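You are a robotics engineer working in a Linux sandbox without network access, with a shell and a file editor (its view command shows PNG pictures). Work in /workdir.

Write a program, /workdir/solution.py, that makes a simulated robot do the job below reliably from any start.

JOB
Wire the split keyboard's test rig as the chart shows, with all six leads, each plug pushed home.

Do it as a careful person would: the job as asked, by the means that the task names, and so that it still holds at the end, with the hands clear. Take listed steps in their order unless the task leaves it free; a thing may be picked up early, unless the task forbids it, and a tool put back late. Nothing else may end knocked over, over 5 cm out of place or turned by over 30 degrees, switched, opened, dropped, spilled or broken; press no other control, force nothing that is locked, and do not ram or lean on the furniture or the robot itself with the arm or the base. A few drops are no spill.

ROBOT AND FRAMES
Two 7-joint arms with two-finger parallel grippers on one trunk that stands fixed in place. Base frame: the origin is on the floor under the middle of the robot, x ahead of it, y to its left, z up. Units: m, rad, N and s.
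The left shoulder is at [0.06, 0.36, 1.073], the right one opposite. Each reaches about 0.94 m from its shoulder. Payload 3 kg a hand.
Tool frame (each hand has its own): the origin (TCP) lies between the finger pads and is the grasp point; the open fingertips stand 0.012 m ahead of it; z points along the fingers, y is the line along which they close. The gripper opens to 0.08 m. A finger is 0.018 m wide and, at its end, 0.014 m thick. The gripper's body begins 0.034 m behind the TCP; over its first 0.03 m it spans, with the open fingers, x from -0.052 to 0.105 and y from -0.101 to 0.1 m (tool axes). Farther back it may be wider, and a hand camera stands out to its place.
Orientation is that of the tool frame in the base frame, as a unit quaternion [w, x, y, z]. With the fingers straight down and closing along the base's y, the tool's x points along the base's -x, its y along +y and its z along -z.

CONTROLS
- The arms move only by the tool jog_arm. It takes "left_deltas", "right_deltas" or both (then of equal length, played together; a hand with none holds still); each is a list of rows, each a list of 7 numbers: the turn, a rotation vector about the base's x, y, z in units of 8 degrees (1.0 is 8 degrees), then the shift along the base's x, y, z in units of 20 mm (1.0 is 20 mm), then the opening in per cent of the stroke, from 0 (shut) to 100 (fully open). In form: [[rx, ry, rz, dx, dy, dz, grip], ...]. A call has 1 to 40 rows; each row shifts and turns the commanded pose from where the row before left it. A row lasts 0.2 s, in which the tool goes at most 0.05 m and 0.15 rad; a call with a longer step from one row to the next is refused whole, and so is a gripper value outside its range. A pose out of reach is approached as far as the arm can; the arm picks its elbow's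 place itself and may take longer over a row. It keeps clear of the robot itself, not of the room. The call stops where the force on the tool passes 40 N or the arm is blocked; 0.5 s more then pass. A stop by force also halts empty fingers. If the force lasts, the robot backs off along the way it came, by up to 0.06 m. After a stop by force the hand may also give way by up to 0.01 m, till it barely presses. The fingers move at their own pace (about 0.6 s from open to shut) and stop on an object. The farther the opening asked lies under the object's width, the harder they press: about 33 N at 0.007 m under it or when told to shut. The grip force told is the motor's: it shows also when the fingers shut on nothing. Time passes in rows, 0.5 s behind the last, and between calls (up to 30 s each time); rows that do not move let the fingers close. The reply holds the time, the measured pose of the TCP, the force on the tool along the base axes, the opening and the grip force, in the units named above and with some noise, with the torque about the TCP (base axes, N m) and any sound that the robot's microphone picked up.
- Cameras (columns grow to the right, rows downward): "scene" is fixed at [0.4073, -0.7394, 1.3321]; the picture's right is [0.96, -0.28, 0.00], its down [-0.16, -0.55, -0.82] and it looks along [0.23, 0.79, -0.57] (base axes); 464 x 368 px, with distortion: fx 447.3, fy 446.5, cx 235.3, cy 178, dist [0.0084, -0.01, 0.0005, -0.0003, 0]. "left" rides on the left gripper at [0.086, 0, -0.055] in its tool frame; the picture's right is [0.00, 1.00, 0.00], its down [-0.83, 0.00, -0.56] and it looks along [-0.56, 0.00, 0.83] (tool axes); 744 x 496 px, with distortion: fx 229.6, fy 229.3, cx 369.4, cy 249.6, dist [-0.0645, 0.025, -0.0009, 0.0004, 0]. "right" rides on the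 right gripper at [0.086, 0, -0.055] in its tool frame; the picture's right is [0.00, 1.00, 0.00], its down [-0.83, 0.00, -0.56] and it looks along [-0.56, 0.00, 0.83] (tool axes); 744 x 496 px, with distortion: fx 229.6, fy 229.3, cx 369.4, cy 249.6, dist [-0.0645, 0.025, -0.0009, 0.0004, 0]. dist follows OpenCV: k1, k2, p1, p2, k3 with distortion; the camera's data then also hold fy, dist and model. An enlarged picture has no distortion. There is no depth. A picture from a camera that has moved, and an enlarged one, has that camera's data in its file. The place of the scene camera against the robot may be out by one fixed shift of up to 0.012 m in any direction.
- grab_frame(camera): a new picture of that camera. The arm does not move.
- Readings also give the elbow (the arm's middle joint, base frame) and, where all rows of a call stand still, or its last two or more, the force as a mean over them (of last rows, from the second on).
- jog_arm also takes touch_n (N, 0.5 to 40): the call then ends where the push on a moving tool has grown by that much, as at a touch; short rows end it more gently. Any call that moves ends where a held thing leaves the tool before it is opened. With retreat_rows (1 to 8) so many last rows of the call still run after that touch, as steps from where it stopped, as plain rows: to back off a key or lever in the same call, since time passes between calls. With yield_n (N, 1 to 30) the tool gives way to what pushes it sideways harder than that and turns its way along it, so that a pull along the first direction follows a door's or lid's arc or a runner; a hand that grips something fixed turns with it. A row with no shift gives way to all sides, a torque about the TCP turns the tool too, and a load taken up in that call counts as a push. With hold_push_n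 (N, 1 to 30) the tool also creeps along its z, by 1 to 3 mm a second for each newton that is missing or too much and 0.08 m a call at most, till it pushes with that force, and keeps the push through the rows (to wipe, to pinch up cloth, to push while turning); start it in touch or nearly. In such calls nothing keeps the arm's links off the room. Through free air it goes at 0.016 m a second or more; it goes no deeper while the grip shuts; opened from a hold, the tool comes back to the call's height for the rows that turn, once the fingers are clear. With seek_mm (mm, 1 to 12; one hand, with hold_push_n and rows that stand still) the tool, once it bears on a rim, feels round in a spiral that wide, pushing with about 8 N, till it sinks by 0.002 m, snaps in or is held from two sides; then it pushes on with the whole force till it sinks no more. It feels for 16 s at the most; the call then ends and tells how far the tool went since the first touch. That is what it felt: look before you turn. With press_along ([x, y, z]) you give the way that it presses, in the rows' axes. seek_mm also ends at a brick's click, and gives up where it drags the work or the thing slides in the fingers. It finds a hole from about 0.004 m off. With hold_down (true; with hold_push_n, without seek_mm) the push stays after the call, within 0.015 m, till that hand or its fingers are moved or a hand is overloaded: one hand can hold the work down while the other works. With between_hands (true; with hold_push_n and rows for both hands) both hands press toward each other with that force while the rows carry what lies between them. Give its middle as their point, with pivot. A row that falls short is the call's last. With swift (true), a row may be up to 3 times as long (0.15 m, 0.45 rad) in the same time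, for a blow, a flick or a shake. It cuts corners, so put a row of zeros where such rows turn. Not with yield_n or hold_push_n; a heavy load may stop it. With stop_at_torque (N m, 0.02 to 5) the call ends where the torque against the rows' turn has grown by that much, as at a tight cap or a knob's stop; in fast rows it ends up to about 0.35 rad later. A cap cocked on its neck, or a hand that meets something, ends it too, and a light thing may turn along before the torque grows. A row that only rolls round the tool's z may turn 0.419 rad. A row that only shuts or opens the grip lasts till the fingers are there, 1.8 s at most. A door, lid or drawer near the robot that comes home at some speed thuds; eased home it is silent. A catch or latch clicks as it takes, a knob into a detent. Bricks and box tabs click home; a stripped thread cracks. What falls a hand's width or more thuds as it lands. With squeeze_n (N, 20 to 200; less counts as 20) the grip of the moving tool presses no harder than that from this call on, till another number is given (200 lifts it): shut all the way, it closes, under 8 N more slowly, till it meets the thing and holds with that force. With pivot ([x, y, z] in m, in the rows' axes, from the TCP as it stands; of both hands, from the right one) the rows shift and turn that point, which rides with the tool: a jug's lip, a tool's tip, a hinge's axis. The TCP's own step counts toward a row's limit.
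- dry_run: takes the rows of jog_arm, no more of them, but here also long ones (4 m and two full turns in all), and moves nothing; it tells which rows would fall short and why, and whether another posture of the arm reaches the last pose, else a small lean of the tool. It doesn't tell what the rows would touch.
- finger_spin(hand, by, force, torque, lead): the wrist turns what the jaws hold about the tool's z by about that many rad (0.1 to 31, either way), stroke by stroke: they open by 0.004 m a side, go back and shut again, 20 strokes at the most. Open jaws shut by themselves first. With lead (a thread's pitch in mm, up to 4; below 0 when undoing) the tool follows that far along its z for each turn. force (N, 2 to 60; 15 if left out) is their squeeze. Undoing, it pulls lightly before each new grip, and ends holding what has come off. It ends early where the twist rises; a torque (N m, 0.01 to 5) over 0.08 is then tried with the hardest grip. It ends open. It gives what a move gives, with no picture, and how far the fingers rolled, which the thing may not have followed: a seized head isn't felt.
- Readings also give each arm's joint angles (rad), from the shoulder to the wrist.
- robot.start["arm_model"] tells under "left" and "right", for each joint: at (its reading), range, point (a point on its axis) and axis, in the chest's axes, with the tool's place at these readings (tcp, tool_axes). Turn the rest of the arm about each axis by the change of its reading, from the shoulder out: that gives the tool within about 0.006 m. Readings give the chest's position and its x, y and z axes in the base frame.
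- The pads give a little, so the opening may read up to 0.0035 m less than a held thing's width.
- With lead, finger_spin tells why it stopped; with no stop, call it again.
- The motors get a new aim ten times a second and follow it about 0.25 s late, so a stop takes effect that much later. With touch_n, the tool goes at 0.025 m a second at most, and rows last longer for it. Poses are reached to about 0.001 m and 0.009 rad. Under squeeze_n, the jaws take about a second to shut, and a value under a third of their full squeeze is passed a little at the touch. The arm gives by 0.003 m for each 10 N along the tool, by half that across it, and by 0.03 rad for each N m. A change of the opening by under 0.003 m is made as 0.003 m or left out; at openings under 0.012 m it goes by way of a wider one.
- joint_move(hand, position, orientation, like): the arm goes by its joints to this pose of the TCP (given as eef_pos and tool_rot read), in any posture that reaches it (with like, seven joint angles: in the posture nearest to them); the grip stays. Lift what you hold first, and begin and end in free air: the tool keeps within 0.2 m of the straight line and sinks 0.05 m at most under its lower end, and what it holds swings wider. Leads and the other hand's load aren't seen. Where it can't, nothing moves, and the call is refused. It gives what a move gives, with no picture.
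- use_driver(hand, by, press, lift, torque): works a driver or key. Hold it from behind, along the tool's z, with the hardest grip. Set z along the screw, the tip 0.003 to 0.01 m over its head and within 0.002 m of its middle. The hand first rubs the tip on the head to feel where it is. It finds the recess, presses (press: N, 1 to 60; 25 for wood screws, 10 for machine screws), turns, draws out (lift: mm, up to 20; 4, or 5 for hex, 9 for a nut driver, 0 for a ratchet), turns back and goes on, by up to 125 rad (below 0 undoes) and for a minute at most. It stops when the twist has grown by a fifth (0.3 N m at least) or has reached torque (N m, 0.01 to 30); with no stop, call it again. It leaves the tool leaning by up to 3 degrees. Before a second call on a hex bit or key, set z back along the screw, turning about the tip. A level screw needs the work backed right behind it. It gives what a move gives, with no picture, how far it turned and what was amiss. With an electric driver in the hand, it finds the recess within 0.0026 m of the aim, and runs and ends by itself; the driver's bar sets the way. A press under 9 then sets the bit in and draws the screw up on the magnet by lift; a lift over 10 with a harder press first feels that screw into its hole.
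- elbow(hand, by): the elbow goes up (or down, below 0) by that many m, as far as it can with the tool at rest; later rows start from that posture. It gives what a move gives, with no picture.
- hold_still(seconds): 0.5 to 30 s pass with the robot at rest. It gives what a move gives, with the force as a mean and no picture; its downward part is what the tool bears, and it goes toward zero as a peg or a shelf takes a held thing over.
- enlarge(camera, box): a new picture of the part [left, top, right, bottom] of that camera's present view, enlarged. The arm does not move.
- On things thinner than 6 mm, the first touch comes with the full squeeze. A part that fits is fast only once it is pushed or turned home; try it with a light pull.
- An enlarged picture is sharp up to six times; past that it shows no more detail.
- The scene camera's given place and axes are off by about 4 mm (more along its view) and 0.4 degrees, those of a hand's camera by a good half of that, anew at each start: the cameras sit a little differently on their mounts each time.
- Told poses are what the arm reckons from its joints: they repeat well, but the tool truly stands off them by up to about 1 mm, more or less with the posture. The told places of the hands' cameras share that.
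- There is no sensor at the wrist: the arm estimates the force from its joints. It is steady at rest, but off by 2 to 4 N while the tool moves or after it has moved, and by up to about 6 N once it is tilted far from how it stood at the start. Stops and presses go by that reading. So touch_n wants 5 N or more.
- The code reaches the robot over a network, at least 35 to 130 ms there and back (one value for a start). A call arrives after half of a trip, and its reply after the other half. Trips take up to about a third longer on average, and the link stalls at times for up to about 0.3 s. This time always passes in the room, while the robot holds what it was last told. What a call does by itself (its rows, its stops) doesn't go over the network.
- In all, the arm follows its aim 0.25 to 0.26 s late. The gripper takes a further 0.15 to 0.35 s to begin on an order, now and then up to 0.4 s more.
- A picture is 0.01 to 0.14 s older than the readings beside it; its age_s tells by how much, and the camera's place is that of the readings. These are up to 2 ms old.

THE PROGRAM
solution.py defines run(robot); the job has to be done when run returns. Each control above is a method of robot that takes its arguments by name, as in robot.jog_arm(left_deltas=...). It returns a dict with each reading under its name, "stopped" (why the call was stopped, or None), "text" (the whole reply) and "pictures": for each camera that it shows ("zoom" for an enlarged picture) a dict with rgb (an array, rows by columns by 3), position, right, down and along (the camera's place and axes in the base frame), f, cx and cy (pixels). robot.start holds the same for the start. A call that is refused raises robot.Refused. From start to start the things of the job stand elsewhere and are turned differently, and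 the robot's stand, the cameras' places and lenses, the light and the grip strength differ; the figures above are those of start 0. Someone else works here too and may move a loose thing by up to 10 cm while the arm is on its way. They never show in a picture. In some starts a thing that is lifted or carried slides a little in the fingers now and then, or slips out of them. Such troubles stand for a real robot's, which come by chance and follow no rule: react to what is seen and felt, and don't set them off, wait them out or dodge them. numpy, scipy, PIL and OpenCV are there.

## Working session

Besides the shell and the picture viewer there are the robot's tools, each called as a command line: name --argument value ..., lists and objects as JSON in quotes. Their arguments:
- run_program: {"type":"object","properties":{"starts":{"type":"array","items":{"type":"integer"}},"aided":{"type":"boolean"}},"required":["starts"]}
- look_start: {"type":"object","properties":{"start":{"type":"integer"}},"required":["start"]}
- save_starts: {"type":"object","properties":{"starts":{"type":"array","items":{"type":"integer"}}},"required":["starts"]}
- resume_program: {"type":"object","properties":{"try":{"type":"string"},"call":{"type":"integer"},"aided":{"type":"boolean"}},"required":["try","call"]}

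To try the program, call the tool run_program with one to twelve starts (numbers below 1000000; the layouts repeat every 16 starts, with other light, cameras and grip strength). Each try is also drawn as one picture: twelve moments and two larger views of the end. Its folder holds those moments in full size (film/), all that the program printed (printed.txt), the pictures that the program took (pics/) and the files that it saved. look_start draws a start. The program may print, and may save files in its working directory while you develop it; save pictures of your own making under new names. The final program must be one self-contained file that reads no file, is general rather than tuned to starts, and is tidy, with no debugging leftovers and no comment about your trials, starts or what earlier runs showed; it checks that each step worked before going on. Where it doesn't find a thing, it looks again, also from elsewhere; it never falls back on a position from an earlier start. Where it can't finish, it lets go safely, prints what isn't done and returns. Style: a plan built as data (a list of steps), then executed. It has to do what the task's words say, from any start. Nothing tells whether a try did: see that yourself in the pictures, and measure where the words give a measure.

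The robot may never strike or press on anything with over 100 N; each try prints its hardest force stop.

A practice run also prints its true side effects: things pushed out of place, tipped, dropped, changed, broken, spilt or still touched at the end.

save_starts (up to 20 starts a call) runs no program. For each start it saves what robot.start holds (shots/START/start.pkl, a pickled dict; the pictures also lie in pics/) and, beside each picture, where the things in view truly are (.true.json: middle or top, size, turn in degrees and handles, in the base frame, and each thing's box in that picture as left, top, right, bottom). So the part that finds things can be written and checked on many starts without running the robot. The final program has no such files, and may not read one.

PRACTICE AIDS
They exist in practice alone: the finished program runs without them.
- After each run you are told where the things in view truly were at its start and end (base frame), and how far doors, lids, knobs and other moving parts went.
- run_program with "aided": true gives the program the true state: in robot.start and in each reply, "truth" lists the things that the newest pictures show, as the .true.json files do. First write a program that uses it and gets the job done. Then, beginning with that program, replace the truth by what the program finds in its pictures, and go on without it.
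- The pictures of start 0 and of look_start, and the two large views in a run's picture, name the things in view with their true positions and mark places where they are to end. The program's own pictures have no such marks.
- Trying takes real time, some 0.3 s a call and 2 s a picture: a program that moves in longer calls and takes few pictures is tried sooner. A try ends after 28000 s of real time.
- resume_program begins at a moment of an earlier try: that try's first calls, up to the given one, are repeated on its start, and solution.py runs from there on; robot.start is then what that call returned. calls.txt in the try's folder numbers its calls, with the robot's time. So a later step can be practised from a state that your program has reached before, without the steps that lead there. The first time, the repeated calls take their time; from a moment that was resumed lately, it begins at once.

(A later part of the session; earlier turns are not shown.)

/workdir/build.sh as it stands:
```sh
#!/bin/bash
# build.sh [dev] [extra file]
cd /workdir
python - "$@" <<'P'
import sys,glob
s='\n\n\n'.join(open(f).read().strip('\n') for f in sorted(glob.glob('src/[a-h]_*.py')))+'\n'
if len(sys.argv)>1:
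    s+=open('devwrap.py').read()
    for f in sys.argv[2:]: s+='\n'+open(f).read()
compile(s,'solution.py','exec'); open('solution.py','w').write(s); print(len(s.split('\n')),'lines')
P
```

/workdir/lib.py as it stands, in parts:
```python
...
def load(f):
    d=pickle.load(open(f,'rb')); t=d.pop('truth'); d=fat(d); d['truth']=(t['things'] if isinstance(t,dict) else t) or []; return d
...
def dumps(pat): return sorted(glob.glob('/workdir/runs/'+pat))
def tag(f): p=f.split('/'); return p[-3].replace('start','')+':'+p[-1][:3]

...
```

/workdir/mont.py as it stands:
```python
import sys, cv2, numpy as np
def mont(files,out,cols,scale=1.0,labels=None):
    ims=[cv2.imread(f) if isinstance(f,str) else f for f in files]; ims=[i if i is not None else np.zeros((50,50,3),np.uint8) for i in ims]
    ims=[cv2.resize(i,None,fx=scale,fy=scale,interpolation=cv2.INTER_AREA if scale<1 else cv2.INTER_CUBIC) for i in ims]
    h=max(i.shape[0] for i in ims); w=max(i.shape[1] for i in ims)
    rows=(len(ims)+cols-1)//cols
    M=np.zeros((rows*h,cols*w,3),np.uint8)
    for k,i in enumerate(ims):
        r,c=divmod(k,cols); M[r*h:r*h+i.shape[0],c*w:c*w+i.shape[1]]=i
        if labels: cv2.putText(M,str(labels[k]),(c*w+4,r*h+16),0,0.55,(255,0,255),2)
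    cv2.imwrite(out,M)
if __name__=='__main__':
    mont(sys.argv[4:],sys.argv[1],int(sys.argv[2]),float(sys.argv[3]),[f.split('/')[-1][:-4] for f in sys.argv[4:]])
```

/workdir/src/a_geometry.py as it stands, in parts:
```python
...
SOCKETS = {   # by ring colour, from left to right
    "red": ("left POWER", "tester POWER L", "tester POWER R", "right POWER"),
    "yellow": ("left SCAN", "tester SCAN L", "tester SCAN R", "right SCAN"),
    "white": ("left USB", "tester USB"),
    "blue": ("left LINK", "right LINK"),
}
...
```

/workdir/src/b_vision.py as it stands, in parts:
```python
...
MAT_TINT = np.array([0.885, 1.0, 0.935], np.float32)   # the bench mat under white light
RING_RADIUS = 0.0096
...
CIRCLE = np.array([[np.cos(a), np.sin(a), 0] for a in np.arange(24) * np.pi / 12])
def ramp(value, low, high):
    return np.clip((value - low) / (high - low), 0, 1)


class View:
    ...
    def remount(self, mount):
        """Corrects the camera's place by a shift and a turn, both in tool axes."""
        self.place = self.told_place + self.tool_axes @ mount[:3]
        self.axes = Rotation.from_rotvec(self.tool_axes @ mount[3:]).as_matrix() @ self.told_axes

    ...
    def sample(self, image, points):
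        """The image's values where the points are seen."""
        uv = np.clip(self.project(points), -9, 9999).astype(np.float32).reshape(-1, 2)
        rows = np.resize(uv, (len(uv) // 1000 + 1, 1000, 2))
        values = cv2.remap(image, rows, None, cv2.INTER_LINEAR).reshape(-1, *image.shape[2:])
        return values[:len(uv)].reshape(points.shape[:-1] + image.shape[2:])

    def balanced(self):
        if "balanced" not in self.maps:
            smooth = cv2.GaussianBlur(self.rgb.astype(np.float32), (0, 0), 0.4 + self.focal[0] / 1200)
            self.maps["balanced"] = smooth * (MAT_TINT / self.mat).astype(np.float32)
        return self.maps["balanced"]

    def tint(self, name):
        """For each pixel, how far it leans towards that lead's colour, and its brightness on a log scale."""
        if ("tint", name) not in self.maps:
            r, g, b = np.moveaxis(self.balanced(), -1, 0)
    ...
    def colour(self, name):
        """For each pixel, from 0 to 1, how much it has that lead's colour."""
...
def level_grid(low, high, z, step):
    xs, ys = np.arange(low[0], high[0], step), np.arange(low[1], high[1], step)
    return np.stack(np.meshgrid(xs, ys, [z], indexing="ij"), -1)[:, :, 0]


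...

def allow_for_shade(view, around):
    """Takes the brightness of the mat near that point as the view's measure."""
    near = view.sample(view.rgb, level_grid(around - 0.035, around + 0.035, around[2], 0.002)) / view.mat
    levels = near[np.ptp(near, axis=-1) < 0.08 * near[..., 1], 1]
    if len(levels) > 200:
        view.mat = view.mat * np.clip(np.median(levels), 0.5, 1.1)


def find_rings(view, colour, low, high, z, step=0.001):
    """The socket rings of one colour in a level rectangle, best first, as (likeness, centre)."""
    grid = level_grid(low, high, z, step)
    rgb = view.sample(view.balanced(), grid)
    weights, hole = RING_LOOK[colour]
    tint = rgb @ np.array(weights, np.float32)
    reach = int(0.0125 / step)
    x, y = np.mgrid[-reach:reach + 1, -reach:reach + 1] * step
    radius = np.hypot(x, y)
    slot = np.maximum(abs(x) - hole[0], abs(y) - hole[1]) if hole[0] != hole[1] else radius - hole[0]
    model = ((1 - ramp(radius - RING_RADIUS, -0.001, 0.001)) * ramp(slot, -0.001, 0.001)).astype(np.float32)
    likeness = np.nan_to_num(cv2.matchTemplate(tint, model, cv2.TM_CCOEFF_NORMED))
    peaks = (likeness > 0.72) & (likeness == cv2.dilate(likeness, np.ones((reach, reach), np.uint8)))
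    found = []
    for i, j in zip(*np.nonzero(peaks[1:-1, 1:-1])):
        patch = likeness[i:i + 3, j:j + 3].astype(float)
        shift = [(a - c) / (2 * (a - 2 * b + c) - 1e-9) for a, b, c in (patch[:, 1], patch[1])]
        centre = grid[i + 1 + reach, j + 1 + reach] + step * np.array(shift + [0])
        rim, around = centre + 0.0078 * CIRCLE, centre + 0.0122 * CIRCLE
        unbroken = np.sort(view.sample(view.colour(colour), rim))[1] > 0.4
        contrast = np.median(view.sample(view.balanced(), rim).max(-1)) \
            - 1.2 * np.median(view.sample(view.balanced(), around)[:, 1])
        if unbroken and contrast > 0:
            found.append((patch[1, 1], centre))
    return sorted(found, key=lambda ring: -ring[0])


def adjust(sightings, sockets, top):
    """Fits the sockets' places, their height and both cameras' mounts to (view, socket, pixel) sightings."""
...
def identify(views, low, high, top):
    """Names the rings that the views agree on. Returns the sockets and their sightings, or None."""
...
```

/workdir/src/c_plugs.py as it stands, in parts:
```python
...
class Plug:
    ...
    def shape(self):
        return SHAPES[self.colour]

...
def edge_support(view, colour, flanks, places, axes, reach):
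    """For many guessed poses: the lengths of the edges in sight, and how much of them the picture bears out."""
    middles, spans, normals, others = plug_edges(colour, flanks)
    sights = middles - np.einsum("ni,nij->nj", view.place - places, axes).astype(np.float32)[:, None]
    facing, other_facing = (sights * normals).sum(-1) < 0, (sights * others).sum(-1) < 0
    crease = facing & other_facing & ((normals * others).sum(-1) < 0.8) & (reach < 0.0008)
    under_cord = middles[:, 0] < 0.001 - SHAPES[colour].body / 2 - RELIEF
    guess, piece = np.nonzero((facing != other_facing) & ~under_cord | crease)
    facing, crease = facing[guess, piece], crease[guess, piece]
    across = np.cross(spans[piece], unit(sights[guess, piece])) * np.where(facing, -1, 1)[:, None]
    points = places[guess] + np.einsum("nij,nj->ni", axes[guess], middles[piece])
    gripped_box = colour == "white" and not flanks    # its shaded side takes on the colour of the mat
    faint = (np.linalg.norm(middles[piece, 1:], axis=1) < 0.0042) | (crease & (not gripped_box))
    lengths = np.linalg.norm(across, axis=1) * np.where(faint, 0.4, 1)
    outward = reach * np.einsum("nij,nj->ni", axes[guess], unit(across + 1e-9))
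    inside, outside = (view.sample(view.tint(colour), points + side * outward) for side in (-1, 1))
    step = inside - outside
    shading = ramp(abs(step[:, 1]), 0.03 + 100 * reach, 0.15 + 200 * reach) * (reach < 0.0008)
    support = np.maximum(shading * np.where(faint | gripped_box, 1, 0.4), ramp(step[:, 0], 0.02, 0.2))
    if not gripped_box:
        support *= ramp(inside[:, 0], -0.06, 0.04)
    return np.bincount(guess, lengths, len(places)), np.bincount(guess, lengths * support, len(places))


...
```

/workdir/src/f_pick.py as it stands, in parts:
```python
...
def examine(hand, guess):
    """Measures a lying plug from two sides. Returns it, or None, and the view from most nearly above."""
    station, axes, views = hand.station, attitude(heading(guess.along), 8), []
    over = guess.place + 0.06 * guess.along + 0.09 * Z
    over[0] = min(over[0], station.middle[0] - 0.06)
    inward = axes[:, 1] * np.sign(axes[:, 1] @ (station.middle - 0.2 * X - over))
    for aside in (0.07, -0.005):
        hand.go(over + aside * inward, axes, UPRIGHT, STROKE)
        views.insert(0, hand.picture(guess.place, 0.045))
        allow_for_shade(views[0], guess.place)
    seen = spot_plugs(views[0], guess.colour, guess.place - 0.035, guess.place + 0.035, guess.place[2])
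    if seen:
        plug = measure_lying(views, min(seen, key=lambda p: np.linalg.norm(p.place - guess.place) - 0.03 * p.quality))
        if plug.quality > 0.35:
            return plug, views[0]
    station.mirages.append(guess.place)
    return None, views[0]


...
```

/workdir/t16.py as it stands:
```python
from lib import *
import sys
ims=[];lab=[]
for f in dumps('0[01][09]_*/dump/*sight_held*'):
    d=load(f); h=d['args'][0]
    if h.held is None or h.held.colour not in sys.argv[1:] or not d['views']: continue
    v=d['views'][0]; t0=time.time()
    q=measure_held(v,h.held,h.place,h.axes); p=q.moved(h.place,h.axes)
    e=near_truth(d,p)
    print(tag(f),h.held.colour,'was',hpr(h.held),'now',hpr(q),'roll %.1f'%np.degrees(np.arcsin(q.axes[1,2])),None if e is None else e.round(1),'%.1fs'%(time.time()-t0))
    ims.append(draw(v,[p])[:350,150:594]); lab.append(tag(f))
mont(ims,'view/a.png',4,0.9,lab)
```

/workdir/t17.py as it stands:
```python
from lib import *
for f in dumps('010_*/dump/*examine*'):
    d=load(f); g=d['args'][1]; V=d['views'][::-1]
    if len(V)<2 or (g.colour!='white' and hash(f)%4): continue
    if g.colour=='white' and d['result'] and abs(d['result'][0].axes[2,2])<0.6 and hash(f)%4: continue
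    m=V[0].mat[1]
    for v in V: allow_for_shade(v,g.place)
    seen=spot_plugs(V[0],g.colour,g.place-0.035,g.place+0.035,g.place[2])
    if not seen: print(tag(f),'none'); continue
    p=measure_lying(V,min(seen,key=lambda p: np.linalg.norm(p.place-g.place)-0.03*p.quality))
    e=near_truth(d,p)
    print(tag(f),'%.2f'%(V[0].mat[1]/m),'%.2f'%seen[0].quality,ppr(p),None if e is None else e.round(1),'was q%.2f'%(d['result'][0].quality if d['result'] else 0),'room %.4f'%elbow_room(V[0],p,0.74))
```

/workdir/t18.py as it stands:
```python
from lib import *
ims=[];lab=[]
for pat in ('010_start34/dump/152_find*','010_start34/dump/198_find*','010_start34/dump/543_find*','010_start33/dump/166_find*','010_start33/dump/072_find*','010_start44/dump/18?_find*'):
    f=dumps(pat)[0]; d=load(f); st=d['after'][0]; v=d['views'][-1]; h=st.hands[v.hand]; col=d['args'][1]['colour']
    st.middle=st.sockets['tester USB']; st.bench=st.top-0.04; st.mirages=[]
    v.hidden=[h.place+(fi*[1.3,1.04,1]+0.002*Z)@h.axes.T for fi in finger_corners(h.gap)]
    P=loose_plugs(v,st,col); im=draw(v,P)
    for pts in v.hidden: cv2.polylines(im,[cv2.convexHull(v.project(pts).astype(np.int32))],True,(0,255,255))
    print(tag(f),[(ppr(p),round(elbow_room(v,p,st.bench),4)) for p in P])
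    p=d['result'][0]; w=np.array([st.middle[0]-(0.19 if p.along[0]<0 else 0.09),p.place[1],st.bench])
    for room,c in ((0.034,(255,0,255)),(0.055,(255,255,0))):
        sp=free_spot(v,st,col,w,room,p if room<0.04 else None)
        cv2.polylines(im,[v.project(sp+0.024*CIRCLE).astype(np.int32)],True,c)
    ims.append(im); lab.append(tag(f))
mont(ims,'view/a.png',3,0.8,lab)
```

View /workdir/view/a.png

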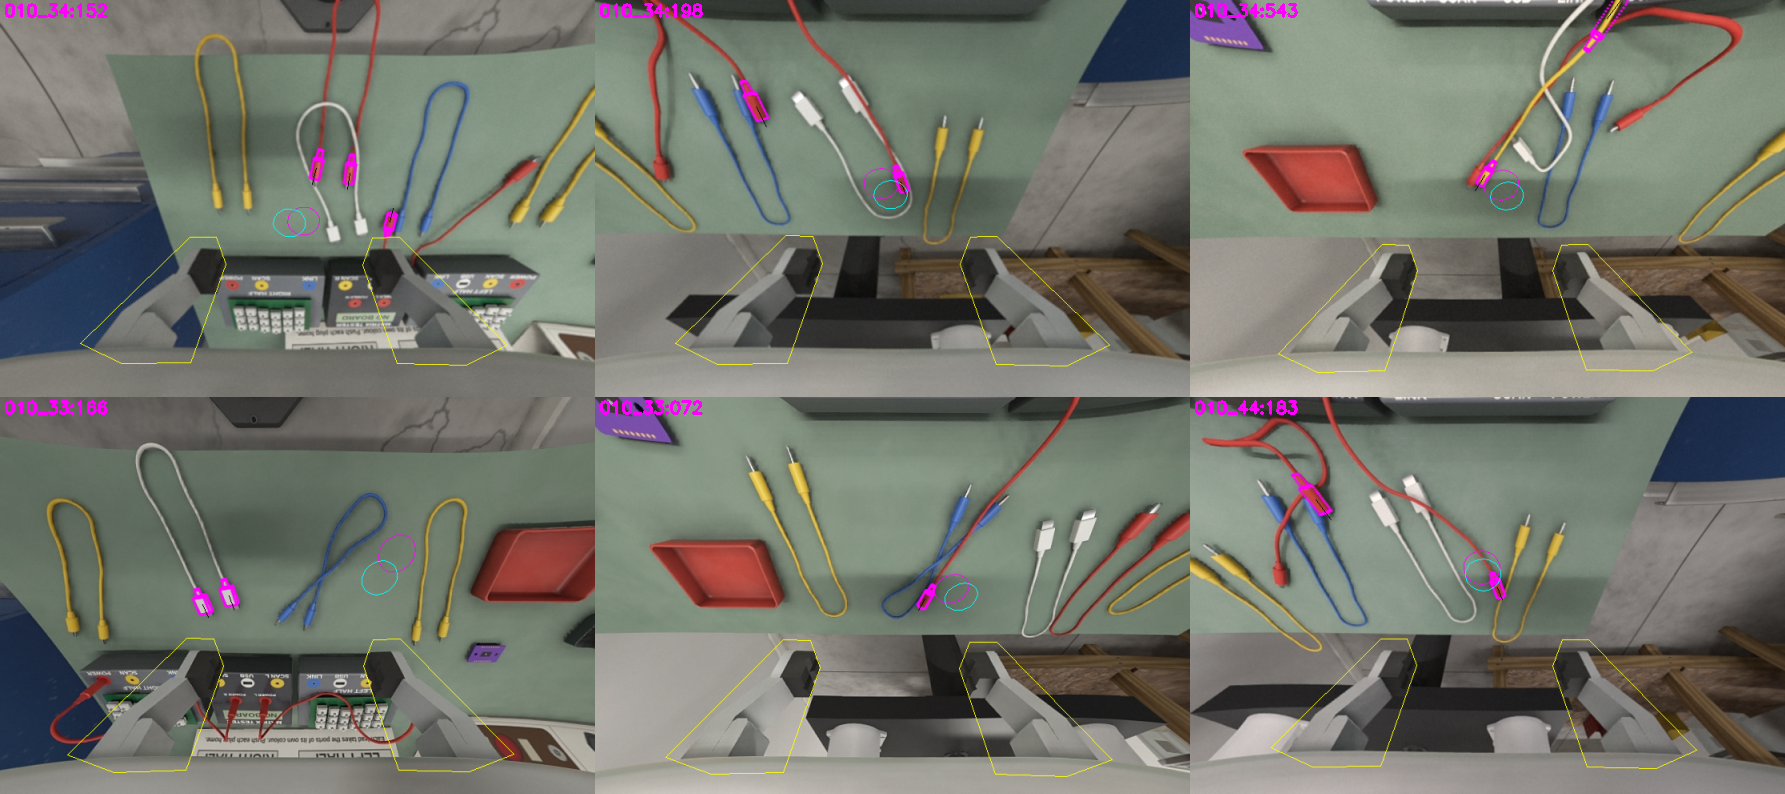

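```bash
cd /workdir; python - <<'P'
s=open('src/b_vision.py').read()
a=s.index('def allow_for_shade'); b=s.index('def find_rings')
s=s[:a]+s[b:]
s=s.replace('''    def balanced(self):
        if "balanced" not in self.maps:
            smooth = cv2.GaussianBlur(self.rgb.astype(np.float32), (0, 0), 0.4 + self.focal[0] / 1200)
            self.maps["balanced"] = smooth * (MAT_TINT / self.mat).astype(np.float32)
''','''    def balanced(self):
        """The picture without its colour cast, and with the shadows on the mat evened out."""
        if "balanced" not in self.maps:
            rgb = cv2.GaussianBlur((self.rgb / self.mat).astype(np.float32), (0, 0), 0.4 + self.focal[0] / 1200)
            level = rgb[::4, ::4, 1]
            bare = ((np.ptp(rgb[::4, ::4], axis=-1) < 0.07 * level) & (abs(level - 0.85) < 0.4)).astype(np.float32)
            total, share = (cv2.GaussianBlur(part, (0, 0), self.focal[0] / 90) + 0.05 for part in (level * bare, bare))
            self.maps["balanced"] = rgb * MAT_TINT / cv2.resize(total / share, rgb.shape[1::-1])[..., None]
''')
open('src/b_vision.py','w').write(s)
s=open('src/f_pick.py').read()
s=s.replace("        allow_for_shade(views[0], guess.place)\n","").replace("plug.quality > 0.35","plug.quality > 0.45")
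open('src/f_pick.py','w').write(s)
P
sed -i '/allow_for_shade/d; s/hash(f)%4/int(tag(f)[-3:])%3/g' t17.py; python t17.py | cut -c1-150; python t18.py >/dev/null; cat > t19.py <<'P'
from lib import *
ims=[];lab=[]
for pat in ('010_start34/dump/198_find*','010_start33/dump/166_find*','010_start44/dump/18?_find*','010_start35/dump/14?_find*','010_start34/dump/285_ex*','010_start35/dump/208_ex*'):
    f=dumps(pat)[0]; d=load(f); v=d['views'][-1]
    c=v.colour('white'); im=v.rgb[:,:,::-1].copy(); im[...,2]=np.maximum(im[...,2],255*c); im[...,1]=im[...,1]*(1-c)
    ims.append(im); lab.append(tag(f))
mont(ims,'view/b.png',3,0.7,lab)
for f in dumps('010*/dump/*survey*'):
    d=load(f); V=d['views']; st=d['after'][0]
    for v in V: v.mat=st.hands[v.hand].mat
    m=st.sockets['tester USB']; r=identify(V,m-[0.05,0.28,0],m+[0.08,0.28,0],0.78)
    mo,so,e=adjust(r[1],r[0],0.78); print(tag(f),len(r[1]),e,max(np.abs(so[k]-st.sockets[k]).max() for k in so))
P
python t19.py; python t16.py white | cut -c1-140
```

```text
010_33:048 1.00 1.00 red (0.7251 0.2722 0.7466) az 8 pitch 0.8 roll 0 q 0.79 [-0.8  0.1  0.6] was q0.79 room 0.0255
010_33:078 1.00 1.00 red (0.5764 0.2049 0.7461) az 161 pitch -0.6 roll 0 q 0.80 [ 1.4 -0.4  0.1] was q0.80 room 0.0035
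010_33:172 none
010_33:181 none
010_33:190 none
010_33:199 none
010_34:048 1.00 1.00 red (0.7020 0.1388 0.7459) az 3 pitch 0.4 roll 0 q 0.80 [-2.   0.8 -0.1] was q0.79 room 0.0275
010_34:177 1.00 1.00 red (0.7039 -0.1263 0.7471) az -0 pitch 2.1 roll -0 q 0.82 [-1.1 -0.3  1.1] was q0.82 room 0.0275
010_34:204 1.00 1.00 red (0.6031 -0.1525 0.7461) az -161 pitch -2.5 roll 0 q 0.80 [0.  0.9 0.1] was q0.80 room 0.0275
010_34:261 1.00 1.00 red (0.5975 -0.1163 0.7460) az -162 pitch -1.9 roll -0 q 0.81 [-0.5  0.   0. ] was q0.81 room 0.0185
010_34:285 1.00 0.98 white (0.6924 -0.0477 0.7458) az 32 pitch -0.5 roll -3 q 0.71 [-0.4 -0.3  1.7] was q0.00 room 0.0275
010_34:294 1.00 1.00 white (0.6926 -0.0478 0.7455) az 32 pitch -0.3 roll -2 q 0.73 [-0.3 -0.3  1.5] was q0.54 room 0.0275
010_34:326 1.00 1.00 white (0.5806 0.0952 0.7437) az 122 pitch 0.1 roll -2 q 0.74 [ 0.2 -0.7 -1.3] was q0.74 room 0.0205
010_34:360 1.00 1.00 white (0.6321 0.1297 0.7480) az 73 pitch 2.8 roll 88 q 0.79 [-0.2 -0.3 -0.9] was q0.78 room 0.0275
010_34:399 1.00 1.00 white (0.6557 0.1072 0.7501) az 41 pitch 8.9 roll -100 q 0.73 [-1.   0.6 -0.8] was q0.72 room 0.0275
010_34:414 1.00 0.99 white (0.6549 0.1087 0.7496) az 43 pitch 7.9 roll 78 q 0.71 [-0.8  0.  -0.2] was q0.68 room 0.0275
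010_34:453 1.00 1.00 white (0.6578 0.1055 0.7512) az 39 pitch 14.6 roll -98 q 0.70 [-0.9 -0.1 -0.6] was q0.70 room 0.0275
010_34:468 1.00 0.99 white (0.6549 0.1088 0.7484) az 42 pitch -0.6 roll 74 q 0.76 [-0.8  0.2 -0.6] was q0.73 room 0.0275
010_34:507 1.00 1.00 white (0.6552 0.1051 0.7507) az 41 pitch 8.6 roll 77 q 0.74 [-1.5 -0.6 -0.1] was q0.71 room 0.0275
010_34:549 1.00 1.00 yellow (0.6178 0.1527 0.7457) az 151 pitch 3.2 roll 0 q 0.79 [ 0.5  0.5 -0.4] was q0.78 room 0.0035
010_35:093 1.00 1.00 red (0.6912 -0.2094 0.7457) az 25 pitch 0.9 roll 0 q 0.79 [-0.7  2.2 -0.3] was q0.79 room 0.0275
010_35:123 1.00 1.00 red (0.5866 -0.2254 0.7452) az -155 pitch 0.7 roll 0 q 0.80 [-0.5  0.  -0.8] was q0.80 room 0.0275
010_35:147 1.00 1.00 white (0.7226 -0.1263 0.7438) az -10 pitch 0.8 roll 3 q 0.76 [ 0.6  1.8 -0.2] was q0.72 room 0.0265
010_35:181 1.00 1.00 white (0.6156 0.0483 0.7434) az 108 pitch 0.4 roll -2 q 0.75 [-0.1  0.4 -0.6] was q0.76 room 0.0275
010_35:234 1.00 1.00 white (0.6293 0.0206 0.7476) az 54 pitch 0.1 roll -96 q 0.74 [ 0.7  0.8 -0.4] was q0.73 room 0.0275
010_35:288 1.00 1.00 white (0.6560 -0.0171 0.7484) az 29 pitch 0.2 roll 68 q 0.75 [ 1.1  0.4 -0.6] was q0.74 room 0.0145
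010_35:372 1.00 1.00 yellow (0.7008 -0.3649 0.7444) az 1 pitch -2.8 roll 0 q 0.76 [ -88.7 -299.9  -46.5] was q0.76 room 0.0275
010_44:123 1.00 0.93 red (0.6572 -0.0831 0.7512) az 174 pitch 24.4 roll 0 q 0.74 [-0.9  0.8  0.6] was q0.73 room 0.0045
010_44:156 1.00 1.00 red (0.6531 -0.2396 0.7463) az 12 pitch -0.1 roll -0 q 0.79 [-0.9  1.1  0.3] was q0.79 room 0.0275
010_44:189 1.00 1.00 red (0.5460 -0.2789 0.7461) az -157 pitch -2.4 roll 0 q 0.80 [-0.1  0.5  0. ] was q0.80 room 0.0065
010_44:234 1.00 1.00 white (0.6429 -0.1502 0.7444) az 19 pitch -1.3 roll -3 q 0.74 [-0.1  0.5  0.4] was q0.70 room 0.0265
010_44:282 1.00 0.90 white (0.6389 -0.1009 0.7498) az -151 pitch 1.2 roll 72 q 0.61 [-0.3  1.6  0.8] was q0.38 room 0.0035
010_44:295 1.00 1.00 white (0.5360 -0.0021 0.7447) az 143 pitch 3.1 roll -2 q 0.79 [-1.2  1.3 -0.3] was q0.79 room 0.0055
010_44:315 1.00 1.00 white (0.6547 0.0313 0.7446) az 171 pitch 0.1 roll -3 q 0.79 [-0.3  0.1  0.6] was q0.77 room 0.0275
010_33:036 108 0.07840644169166922 0.00016697675995192007
010_34:036 104 0.1539070601618988 0.0004173753027826299
010_35:034 106 0.15467536043169616 0.00031493186383624305
009_19:138 white was [-1.1 -0.  16.1] ang 71.4 q0.00 now [ 1.   0.4 11.8] ang 72.1 q0.87 roll -2.4 [-0.5 -0.1  0.5] 0.5s
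010_34:307 white was [-3.8  0.  10.6] ang 72.1 q0.00 now [-4.9 -0.5  9.4] ang 81.8 q0.72 roll -0.1 [-1.5 -0.2  0.9] 0.5s
010_34:339 white was [-3.5 -0.  12.2] ang 72.4 q0.00 now [-4.9 -0.4 11.9] ang 72.6 q0.91 roll 0.1 [-0.6  0.6 -1.3] 0.5s
010_34:346 white was [-2.4 -0.4 15. ] ang 54.4 q0.73 now [-3.9  0.1 10.1] ang 79.4 q0.90 roll -0.1 [-0.5  0.3  0.1] 0.6s
010_35:160 white was [-4.2 -0.  11.8] ang 71.9 q0.00 now [-3.9  0.7 12.5] ang 72.6 q0.86 roll -0.3 [ 0.1  0.7 -2.1] 0.5s
010_35:194 white was [-3.5 -0.  13.1] ang 71.9 q0.00 now [-7.  -0.2 14.3] ang 71.8 q0.91 roll -0.0 [ 1.2 -0.3 -3.3] 0.5s
010_44:247 white was [-4.  -0.  11.4] ang 71.9 q0.00 now [-5.5  0.2 11.5] ang 76.2 q0.94 roll -0.1 [-0.8 -0.2 -1.6] 0.5sTraceback (most recent call last):
  File "/workdir/t19.py", line 12, in <module>
    mo,so,e=adjust(r[1],r[0],0.78); print(tag(f),len(r[1]),e,max(np.abs(so[k]-st.sockets[k]).max() for k in so))
                   ~^^^
TypeError: 'NoneType' object is not subscriptable
```

```bash
cd /workdir; cat > t20.py <<'P'
from lib import *
f=dumps('010_start44/dump/*survey*')[0]
d=load(f); V=d['views']; st=d['after'][0]
for v in V: v.mat=st.hands[v.hand].mat
m=st.sockets['tester USB']
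for c in SOCKETS:
    for v in V:
        print(c,v.hand,[(round(l,2),((p-m)[:2]*1000).round(0).tolist()) for l,p in find_rings(v,c,m-[0.05,0.28,0],m+[0.08,0.28,0],0.78)]) if c=='white' or c=='blue' else 0
P
python t20.py | sed 's/np.float64//g'
```

```text
white left [((0.87), [-0.0, 0.0])]
white left [((0.85), [-0.0, 0.0])]
white right [((0.91), [-0.0, -0.0])]
white right [((0.91), [-0.0, -0.0])]
white left [((0.88), [-0.0, 1.0]), ((0.8), [3.0, 150.0])]
white left [((0.92), [-0.0, 0.0])]
white left [((0.91), [-0.0, 0.0])]
white right [((0.9), [-0.0, -0.0])]
white right [((0.91), [-0.0, -0.0])]
white right [((0.92), [-0.0, -0.0])]
blue left [((0.94), [-0.0, 110.0]), ((0.92), [-1.0, -99.0])]
blue left [((0.93), [-1.0, 110.0]), ((0.89), [-1.0, -99.0])]
blue right [((0.94), [0.0, 109.0]), ((0.93), [-1.0, -100.0])]
blue right [((0.94), [-0.0, -100.0]), ((0.94), [-0.0, 109.0])]
blue left [((0.95), [0.0, 110.0]), ((0.89), [-1.0, -100.0])]
blue left [((0.93), [-0.0, 109.0])]
blue left [((0.95), [-0.0, -100.0]), ((0.94), [-0.0, 109.0])]
blue right [((0.94), [-0.0, -100.0]), ((0.89), [-1.0, 109.0])]
blue right [((0.95), [-1.0, -100.0])]
blue right [((0.94), [-0.0, -100.0]), ((0.93), [-0.0, 109.0])]
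```

View /workdir/view/b.png

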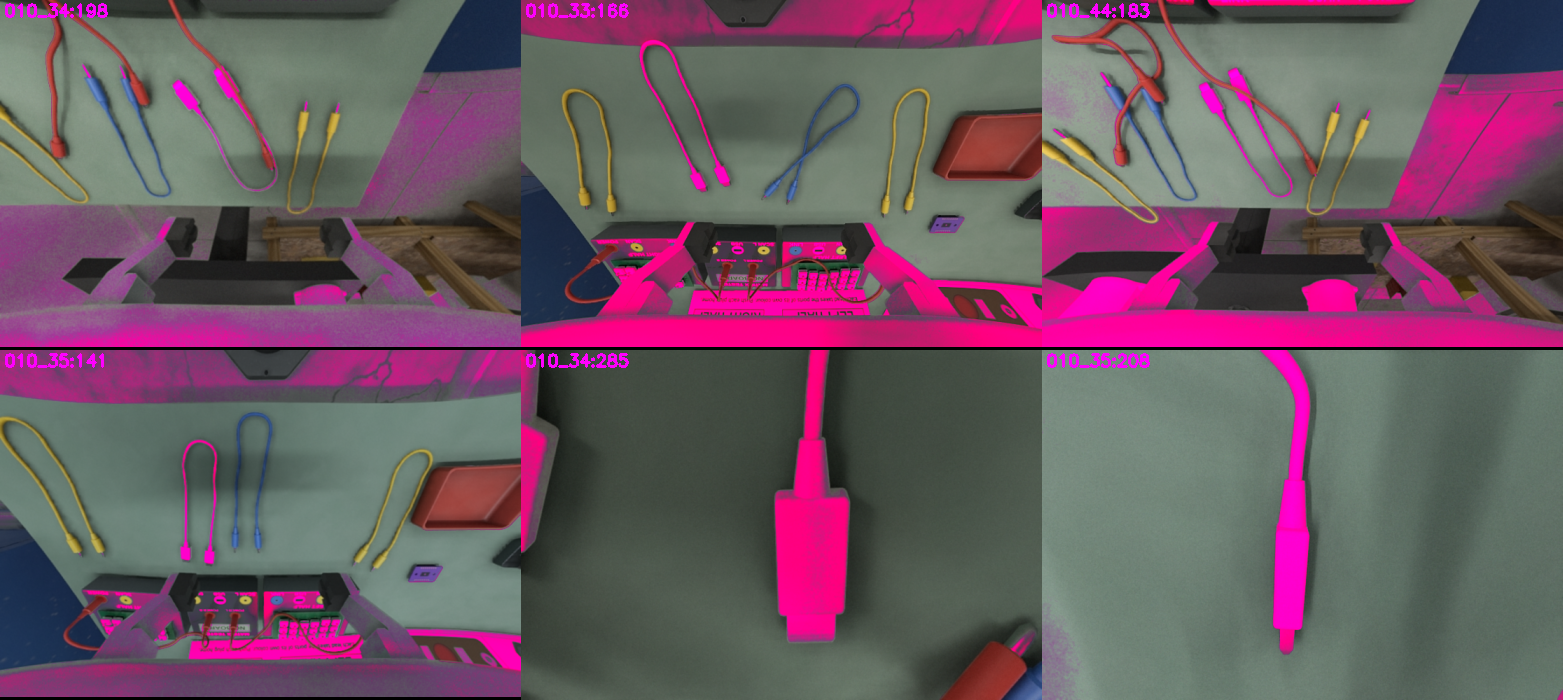

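```bash
cd /workdir; cat > t20.py <<'P'
from lib import *
f=dumps('010_start44/dump/*survey*')[0]
d=load(f); V=d['views']; st=d['after'][0]
for v in V: v.mat=st.hands[v.hand].mat
m=st.sockets['left USB']; print({k:((p-st.sockets['tester USB'])*1000).round(1) for k,p in st.sockets.items()})
ims=[]
for v in V:
    g=level_grid(m-[0.02,0.06,0],m+[0.02,0.06,0],m[2],0.0005)
    ims.append(v.sample(v.rgb,g)[::-1,::-1,::-1].copy())
    rim,around=m+0.0078*CIRCLE,m+0.0122*CIRCLE
    print(np.sort(v.sample(v.colour('white'),rim))[1],np.median(v.sample(v.balanced(),rim).max(-1)),np.median(v.sample(v.balanced(),around)[:,1]))
mont(ims,'view/a.png',4,1.8,[v.hand for v in V])
P
python t20.py | sed 's/array//g'
```

```text
{'left POWER': ([  7.7, 231.5,   0. ]), 'tester POWER L': ([41.8, 24.1,  0. ]), 'tester POWER R': ([ 41.8, -24. ,   0. ]), 'right POWER': ([   0.1, -217.2,    0. ]), 'left SCAN': ([  5.3, 191.6,   0. ]), 'tester SCAN L': ([-0.2, 45.1,  0. ]), 'tester SCAN R': ([ -0.2, -45. ,   0. ]), 'right SCAN': ([   0. , -172.2,    0. ]), 'left USB': ([  2.9, 149.6,   0. ]), 'tester USB': ([0., 0., 0.]), 'left LINK': ([  0.3, 109.6,   0. ]), 'right LINK': ([  -0. , -100.1,    0. ])}
1.0 2.0230799 1.4159492
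1.0 2.0284457 1.4104837
1.0 2.0450153 1.3821131
1.0 2.0086732 1.4175465
1.0 1.9812535 1.2255449
1.0 2.1611505 1.564467
1.0 2.094978 1.2956312
0.99967587 2.1357574 1.5152133
0.0 0.0 0.0
1.0 2.006754 1.2089298
```

View /workdir/view/a.png

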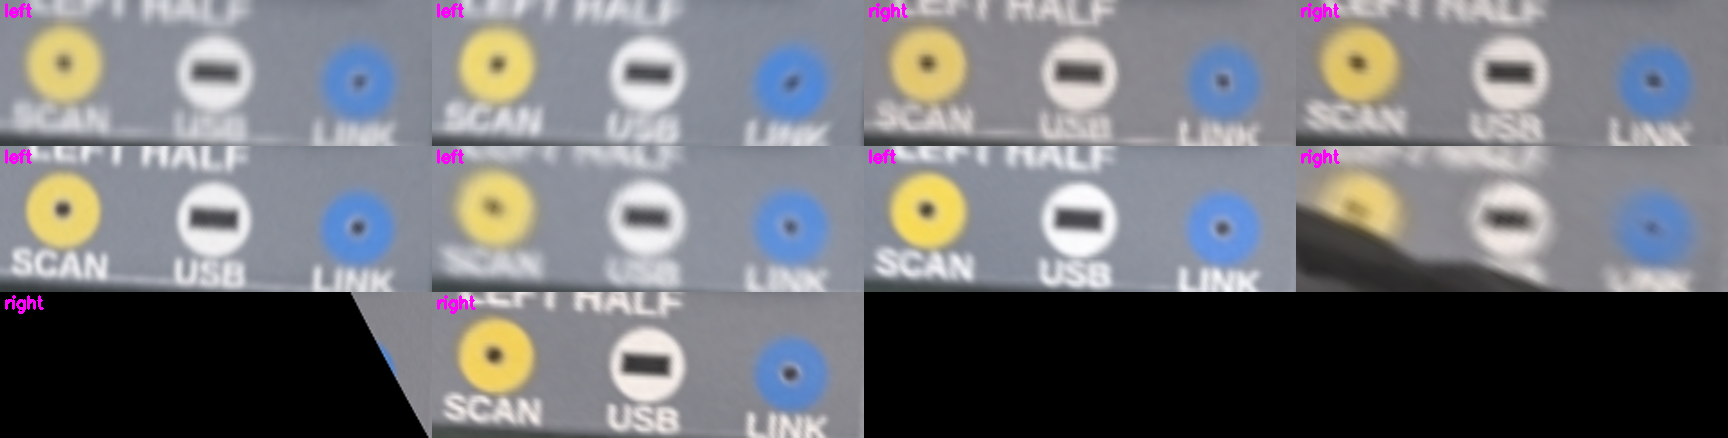

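```bash
cd /workdir; python - <<'P'
s=open('src/b_vision.py').read()
s=s.replace("""    model = ((1 - ramp(radius - RING_RADIUS, -0.001, 0.001)) * ramp(slot, -0.001, 0.001)).astype(np.float32)
    likeness = np.nan_to_num(cv2.matchTemplate(tint, model, cv2.TM_CCOEFF_NORMED))
""","""    drop = 0.6 if colour == "white" else 1    # the box is grey, and lighter than the hole
    model = (1 - drop * ramp(radius - RING_RADIUS, -0.001, 0.001)) * ramp(slot, -0.001, 0.001)
    likeness = np.nan_to_num(cv2.matchTemplate(tint, model.astype(np.float32), cv2.TM_CCOEFF_NORMED))
""")
open('src/b_vision.py','w').write(s)
P
cat > t21.py <<'P'
from lib import *
for f in dumps('0[01][089]*/dump/*survey*'):
    d=load(f); V=d['views']; st=d['after'][0]
    if not st.sockets: continue
    for v in V: v.mat=st.hands[v.hand].mat; v.remount(np.zeros(6))
    m=st.sockets['tester USB']
    first=identify(V[:4],np.array([0.58,-0.45,0.78]),np.array([0.94,0.45,0.78]),0.78)
    r=identify(V,m-[0.05,0.28,0],m+[0.08,0.28,0],0.78)
    W=[[round(float(l),2) for l,p in find_rings(v,'white',m-[0.05,0.28,0],m+[0.08,0.28,0],0.78)] for v in V[:4]]
    mo,so,e=adjust(r[1],r[0],0.78); print(tag(f),first and len(first[1]),len(r[1]),'%.2f %.4f'%(e,max(np.abs(so[k]-st.sockets[k]).max() for k in so)),W)
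P
python t21.py
```

```text
008_16:024 47 113 0.15 0.0004 [[0.88, 0.78], [0.86, 0.8], [0.89, 0.8], [0.89, 0.73]]
008_17:024 48 115 0.13 0.0002 [[0.9, 0.88], [0.9, 0.86], [0.91, 0.87], [0.86, 0.85]]
008_19:024 47 114 0.28 0.0002 [[0.86, 0.81], [0.88, 0.79], [0.9, 0.84], [0.87, 0.86]]
008_20:024 47 111 0.13 0.0005 [[0.93, 0.81], [0.9, 0.83], [0.88, 0.76], [0.87, 0.74]]
009_16:024 47 111 0.25 0.0004 [[0.89, 0.78], [0.87, 0.84], [0.89, 0.78], [0.88, 0.74]]
009_17:024 48 111 0.14 0.0002 [[0.88, 0.86], [0.9, 0.84], [0.89, 0.87], [0.87, 0.84]]
009_19:024 47 110 0.30 0.0001 [[0.86, 0.81], [0.89, 0.78], [0.89, 0.85], [0.89, 0.86]]
009_20:024 47 107 0.17 0.0004 [[0.9, 0.82], [0.91, 0.84], [0.86, 0.77], [0.87]]
010_33:036 48 110 0.08 0.0002 [[0.88, 0.88], [0.9, 0.9], [0.87, 0.86], [0.82, 0.8]]
010_34:036 47 109 0.14 0.0004 [[0.85, 0.79], [0.84, 0.78], [0.82, 0.79], [0.79]]
010_35:034 47 110 0.15 0.0002 [[0.87, 0.86], [0.84, 0.83], [0.88, 0.84], [0.85, 0.83]]
010_44:034 45 107 0.10 0.0004 [[0.86, 0.79], [0.84, 0.81], [0.89, 0.79], [0.9]]
```

```bash
cd /workdir; python t16.py white | cut -c1-140 | tail -3; python - <<'P'
import cv2
im=cv2.imread('/workdir/view/a.png'); print(im.shape); cv2.imwrite('/workdir/view/a.png',im[315:,:1200])
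P
```

```text
010_35:160 white was [-4.2 -0.  11.8] ang 71.9 q0.00 now [-3.9  0.7 12.5] ang 72.6 q0.86 roll -0.3 [ 0.1  0.7 -2.1] 0.4s
010_35:194 white was [-3.5 -0.  13.1] ang 71.9 q0.00 now [-7.  -0.2 14.3] ang 71.8 q0.91 roll -0.0 [ 1.2 -0.3 -3.3] 0.5s
010_44:247 white was [-4.  -0.  11.4] ang 71.9 q0.00 now [-5.5  0.2 11.5] ang 76.2 q0.94 roll -0.1 [-0.8 -0.2 -1.6] 0.4s
(630, 1600, 3)
```

View /workdir/view/a.png

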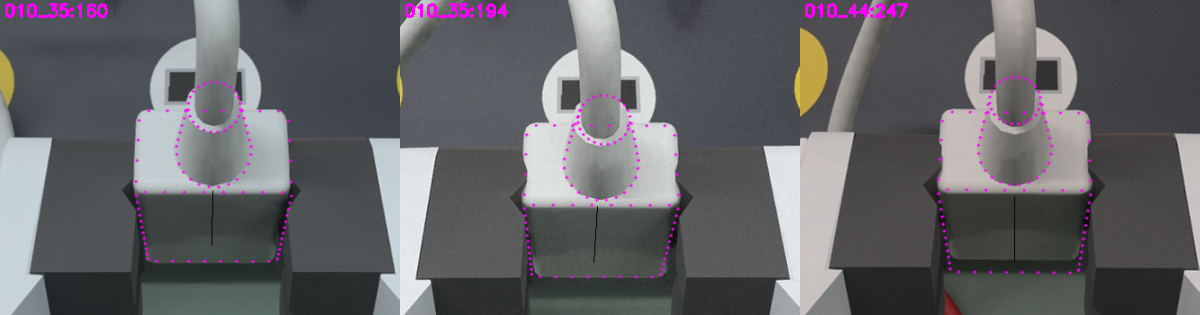

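```bash
cd /workdir; python - <<'P'
s=open('src/c_plugs.py').read()
s=s.replace("""    if not gripped_box:
        support *= ramp(inside[:, 0], -0.06, 0.04)
""","""    support *= ramp(inside[:, 1], -0.85, -0.45) if gripped_box else ramp(inside[:, 0], -0.06, 0.04)
""")
open('src/c_plugs.py','w').write(s)
P
python t16.py white | cut -c1-140; python t16.py red yellow blue | cut -c1-130 | tail -32 | awk '{print $1,$2,$(NF-13),$(NF-12),$(NF-11),$(NF-10),$(NF-9),$(NF-8),$(NF-7),$(NF-4),$(NF-3),$(NF-2),$(NF-1)}' | head -0; ./build.sh dev; python -c "
import ast,sys
src=open('solution.py').read(); t=ast.parse(src)
import builtins
names={n.id for n in ast.walk(t) if isinstance(n,ast.Name) and isinstance(n.ctx,ast.Load)}
defs={n.id for n in ast.walk(t) if isinstance(n,ast.Name) and isinstance(n.ctx,ast.Store)}|{n.name for n in ast.walk(t) if isinstance(n,(ast.FunctionDef,ast.ClassDef))}|{n.arg for n in ast.walk(t) if isinstance(n,ast.arg)}|{(a.asname or a.name) for n in ast.walk(t) if isinstance(n,(ast.Import,ast.ImportFrom)) for a in n.names}|{n.name for n in ast.walk(t) if isinstance(n,ast.ExceptHandler)}
print(names-defs-set(dir(builtins)))"; ls
```

```text
009_19:138 white was [-1.1 -0.  16.1] ang 71.4 q0.00 now [-0.5  0.3 13. ] ang 72.1 q0.86 roll -2.5 [ 0.2 -0.1 -1.2] 0.5s
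010_34:307 white was [-3.8  0.  10.6] ang 72.1 q0.00 now [-5.3 -0.5  9.8] ang 82.6 q0.72 roll 0.7 [-1.1 -0.2  0.4] 0.5s
010_34:339 white was [-3.5 -0.  12.2] ang 72.4 q0.00 now [-4.9 -0.4 11.9] ang 72.4 q0.92 roll 0.3 [-0.6  0.5 -1.2] 0.5s
010_34:346 white was [-2.4 -0.4 15. ] ang 54.4 q0.73 now [-3.9  0.1 10.1] ang 79.4 q0.90 roll -0.1 [-0.5  0.3  0.1] 0.4s
010_35:160 white was [-4.2 -0.  11.8] ang 71.9 q0.00 now [-3.7  0.7 12.4] ang 72.5 q0.86 roll -0.2 [-0.   0.8 -1.9] 0.4s
010_35:194 white was [-3.5 -0.  13.1] ang 71.9 q0.00 now [-7.  -0.2 14.3] ang 71.8 q0.91 roll -0.0 [ 1.2 -0.3 -3.3] 0.5s
010_44:247 white was [-4.  -0.  11.4] ang 71.9 q0.00 now [-5.9  0.3 12.6] ang 72.7 q0.93 roll -0.3 [ 0.  -0.3 -2.3] 0.5s
1331 lines
set()
base.py
build.sh
calib.pkl
dev.py
devwrap.py
exp.py
kin.py
lg.sh
lib.py
lib0.py
lib1.py
mont.py
ob.py
obs.py
old
old_c_plugs.py
pics
runs
shots
sl.sh
solution.py
src
start0
t1.py
t10.py
t11.py
t12.py
t13.py
t14.py
t15.py
t16.py
t17.py
t18.py
t19.py
t2.py
t20.py
t21.py
t3.py
t4.py
t5.py
t6.py
t7.py
t8.py
t9.py
tri.py
vd.py
view
```

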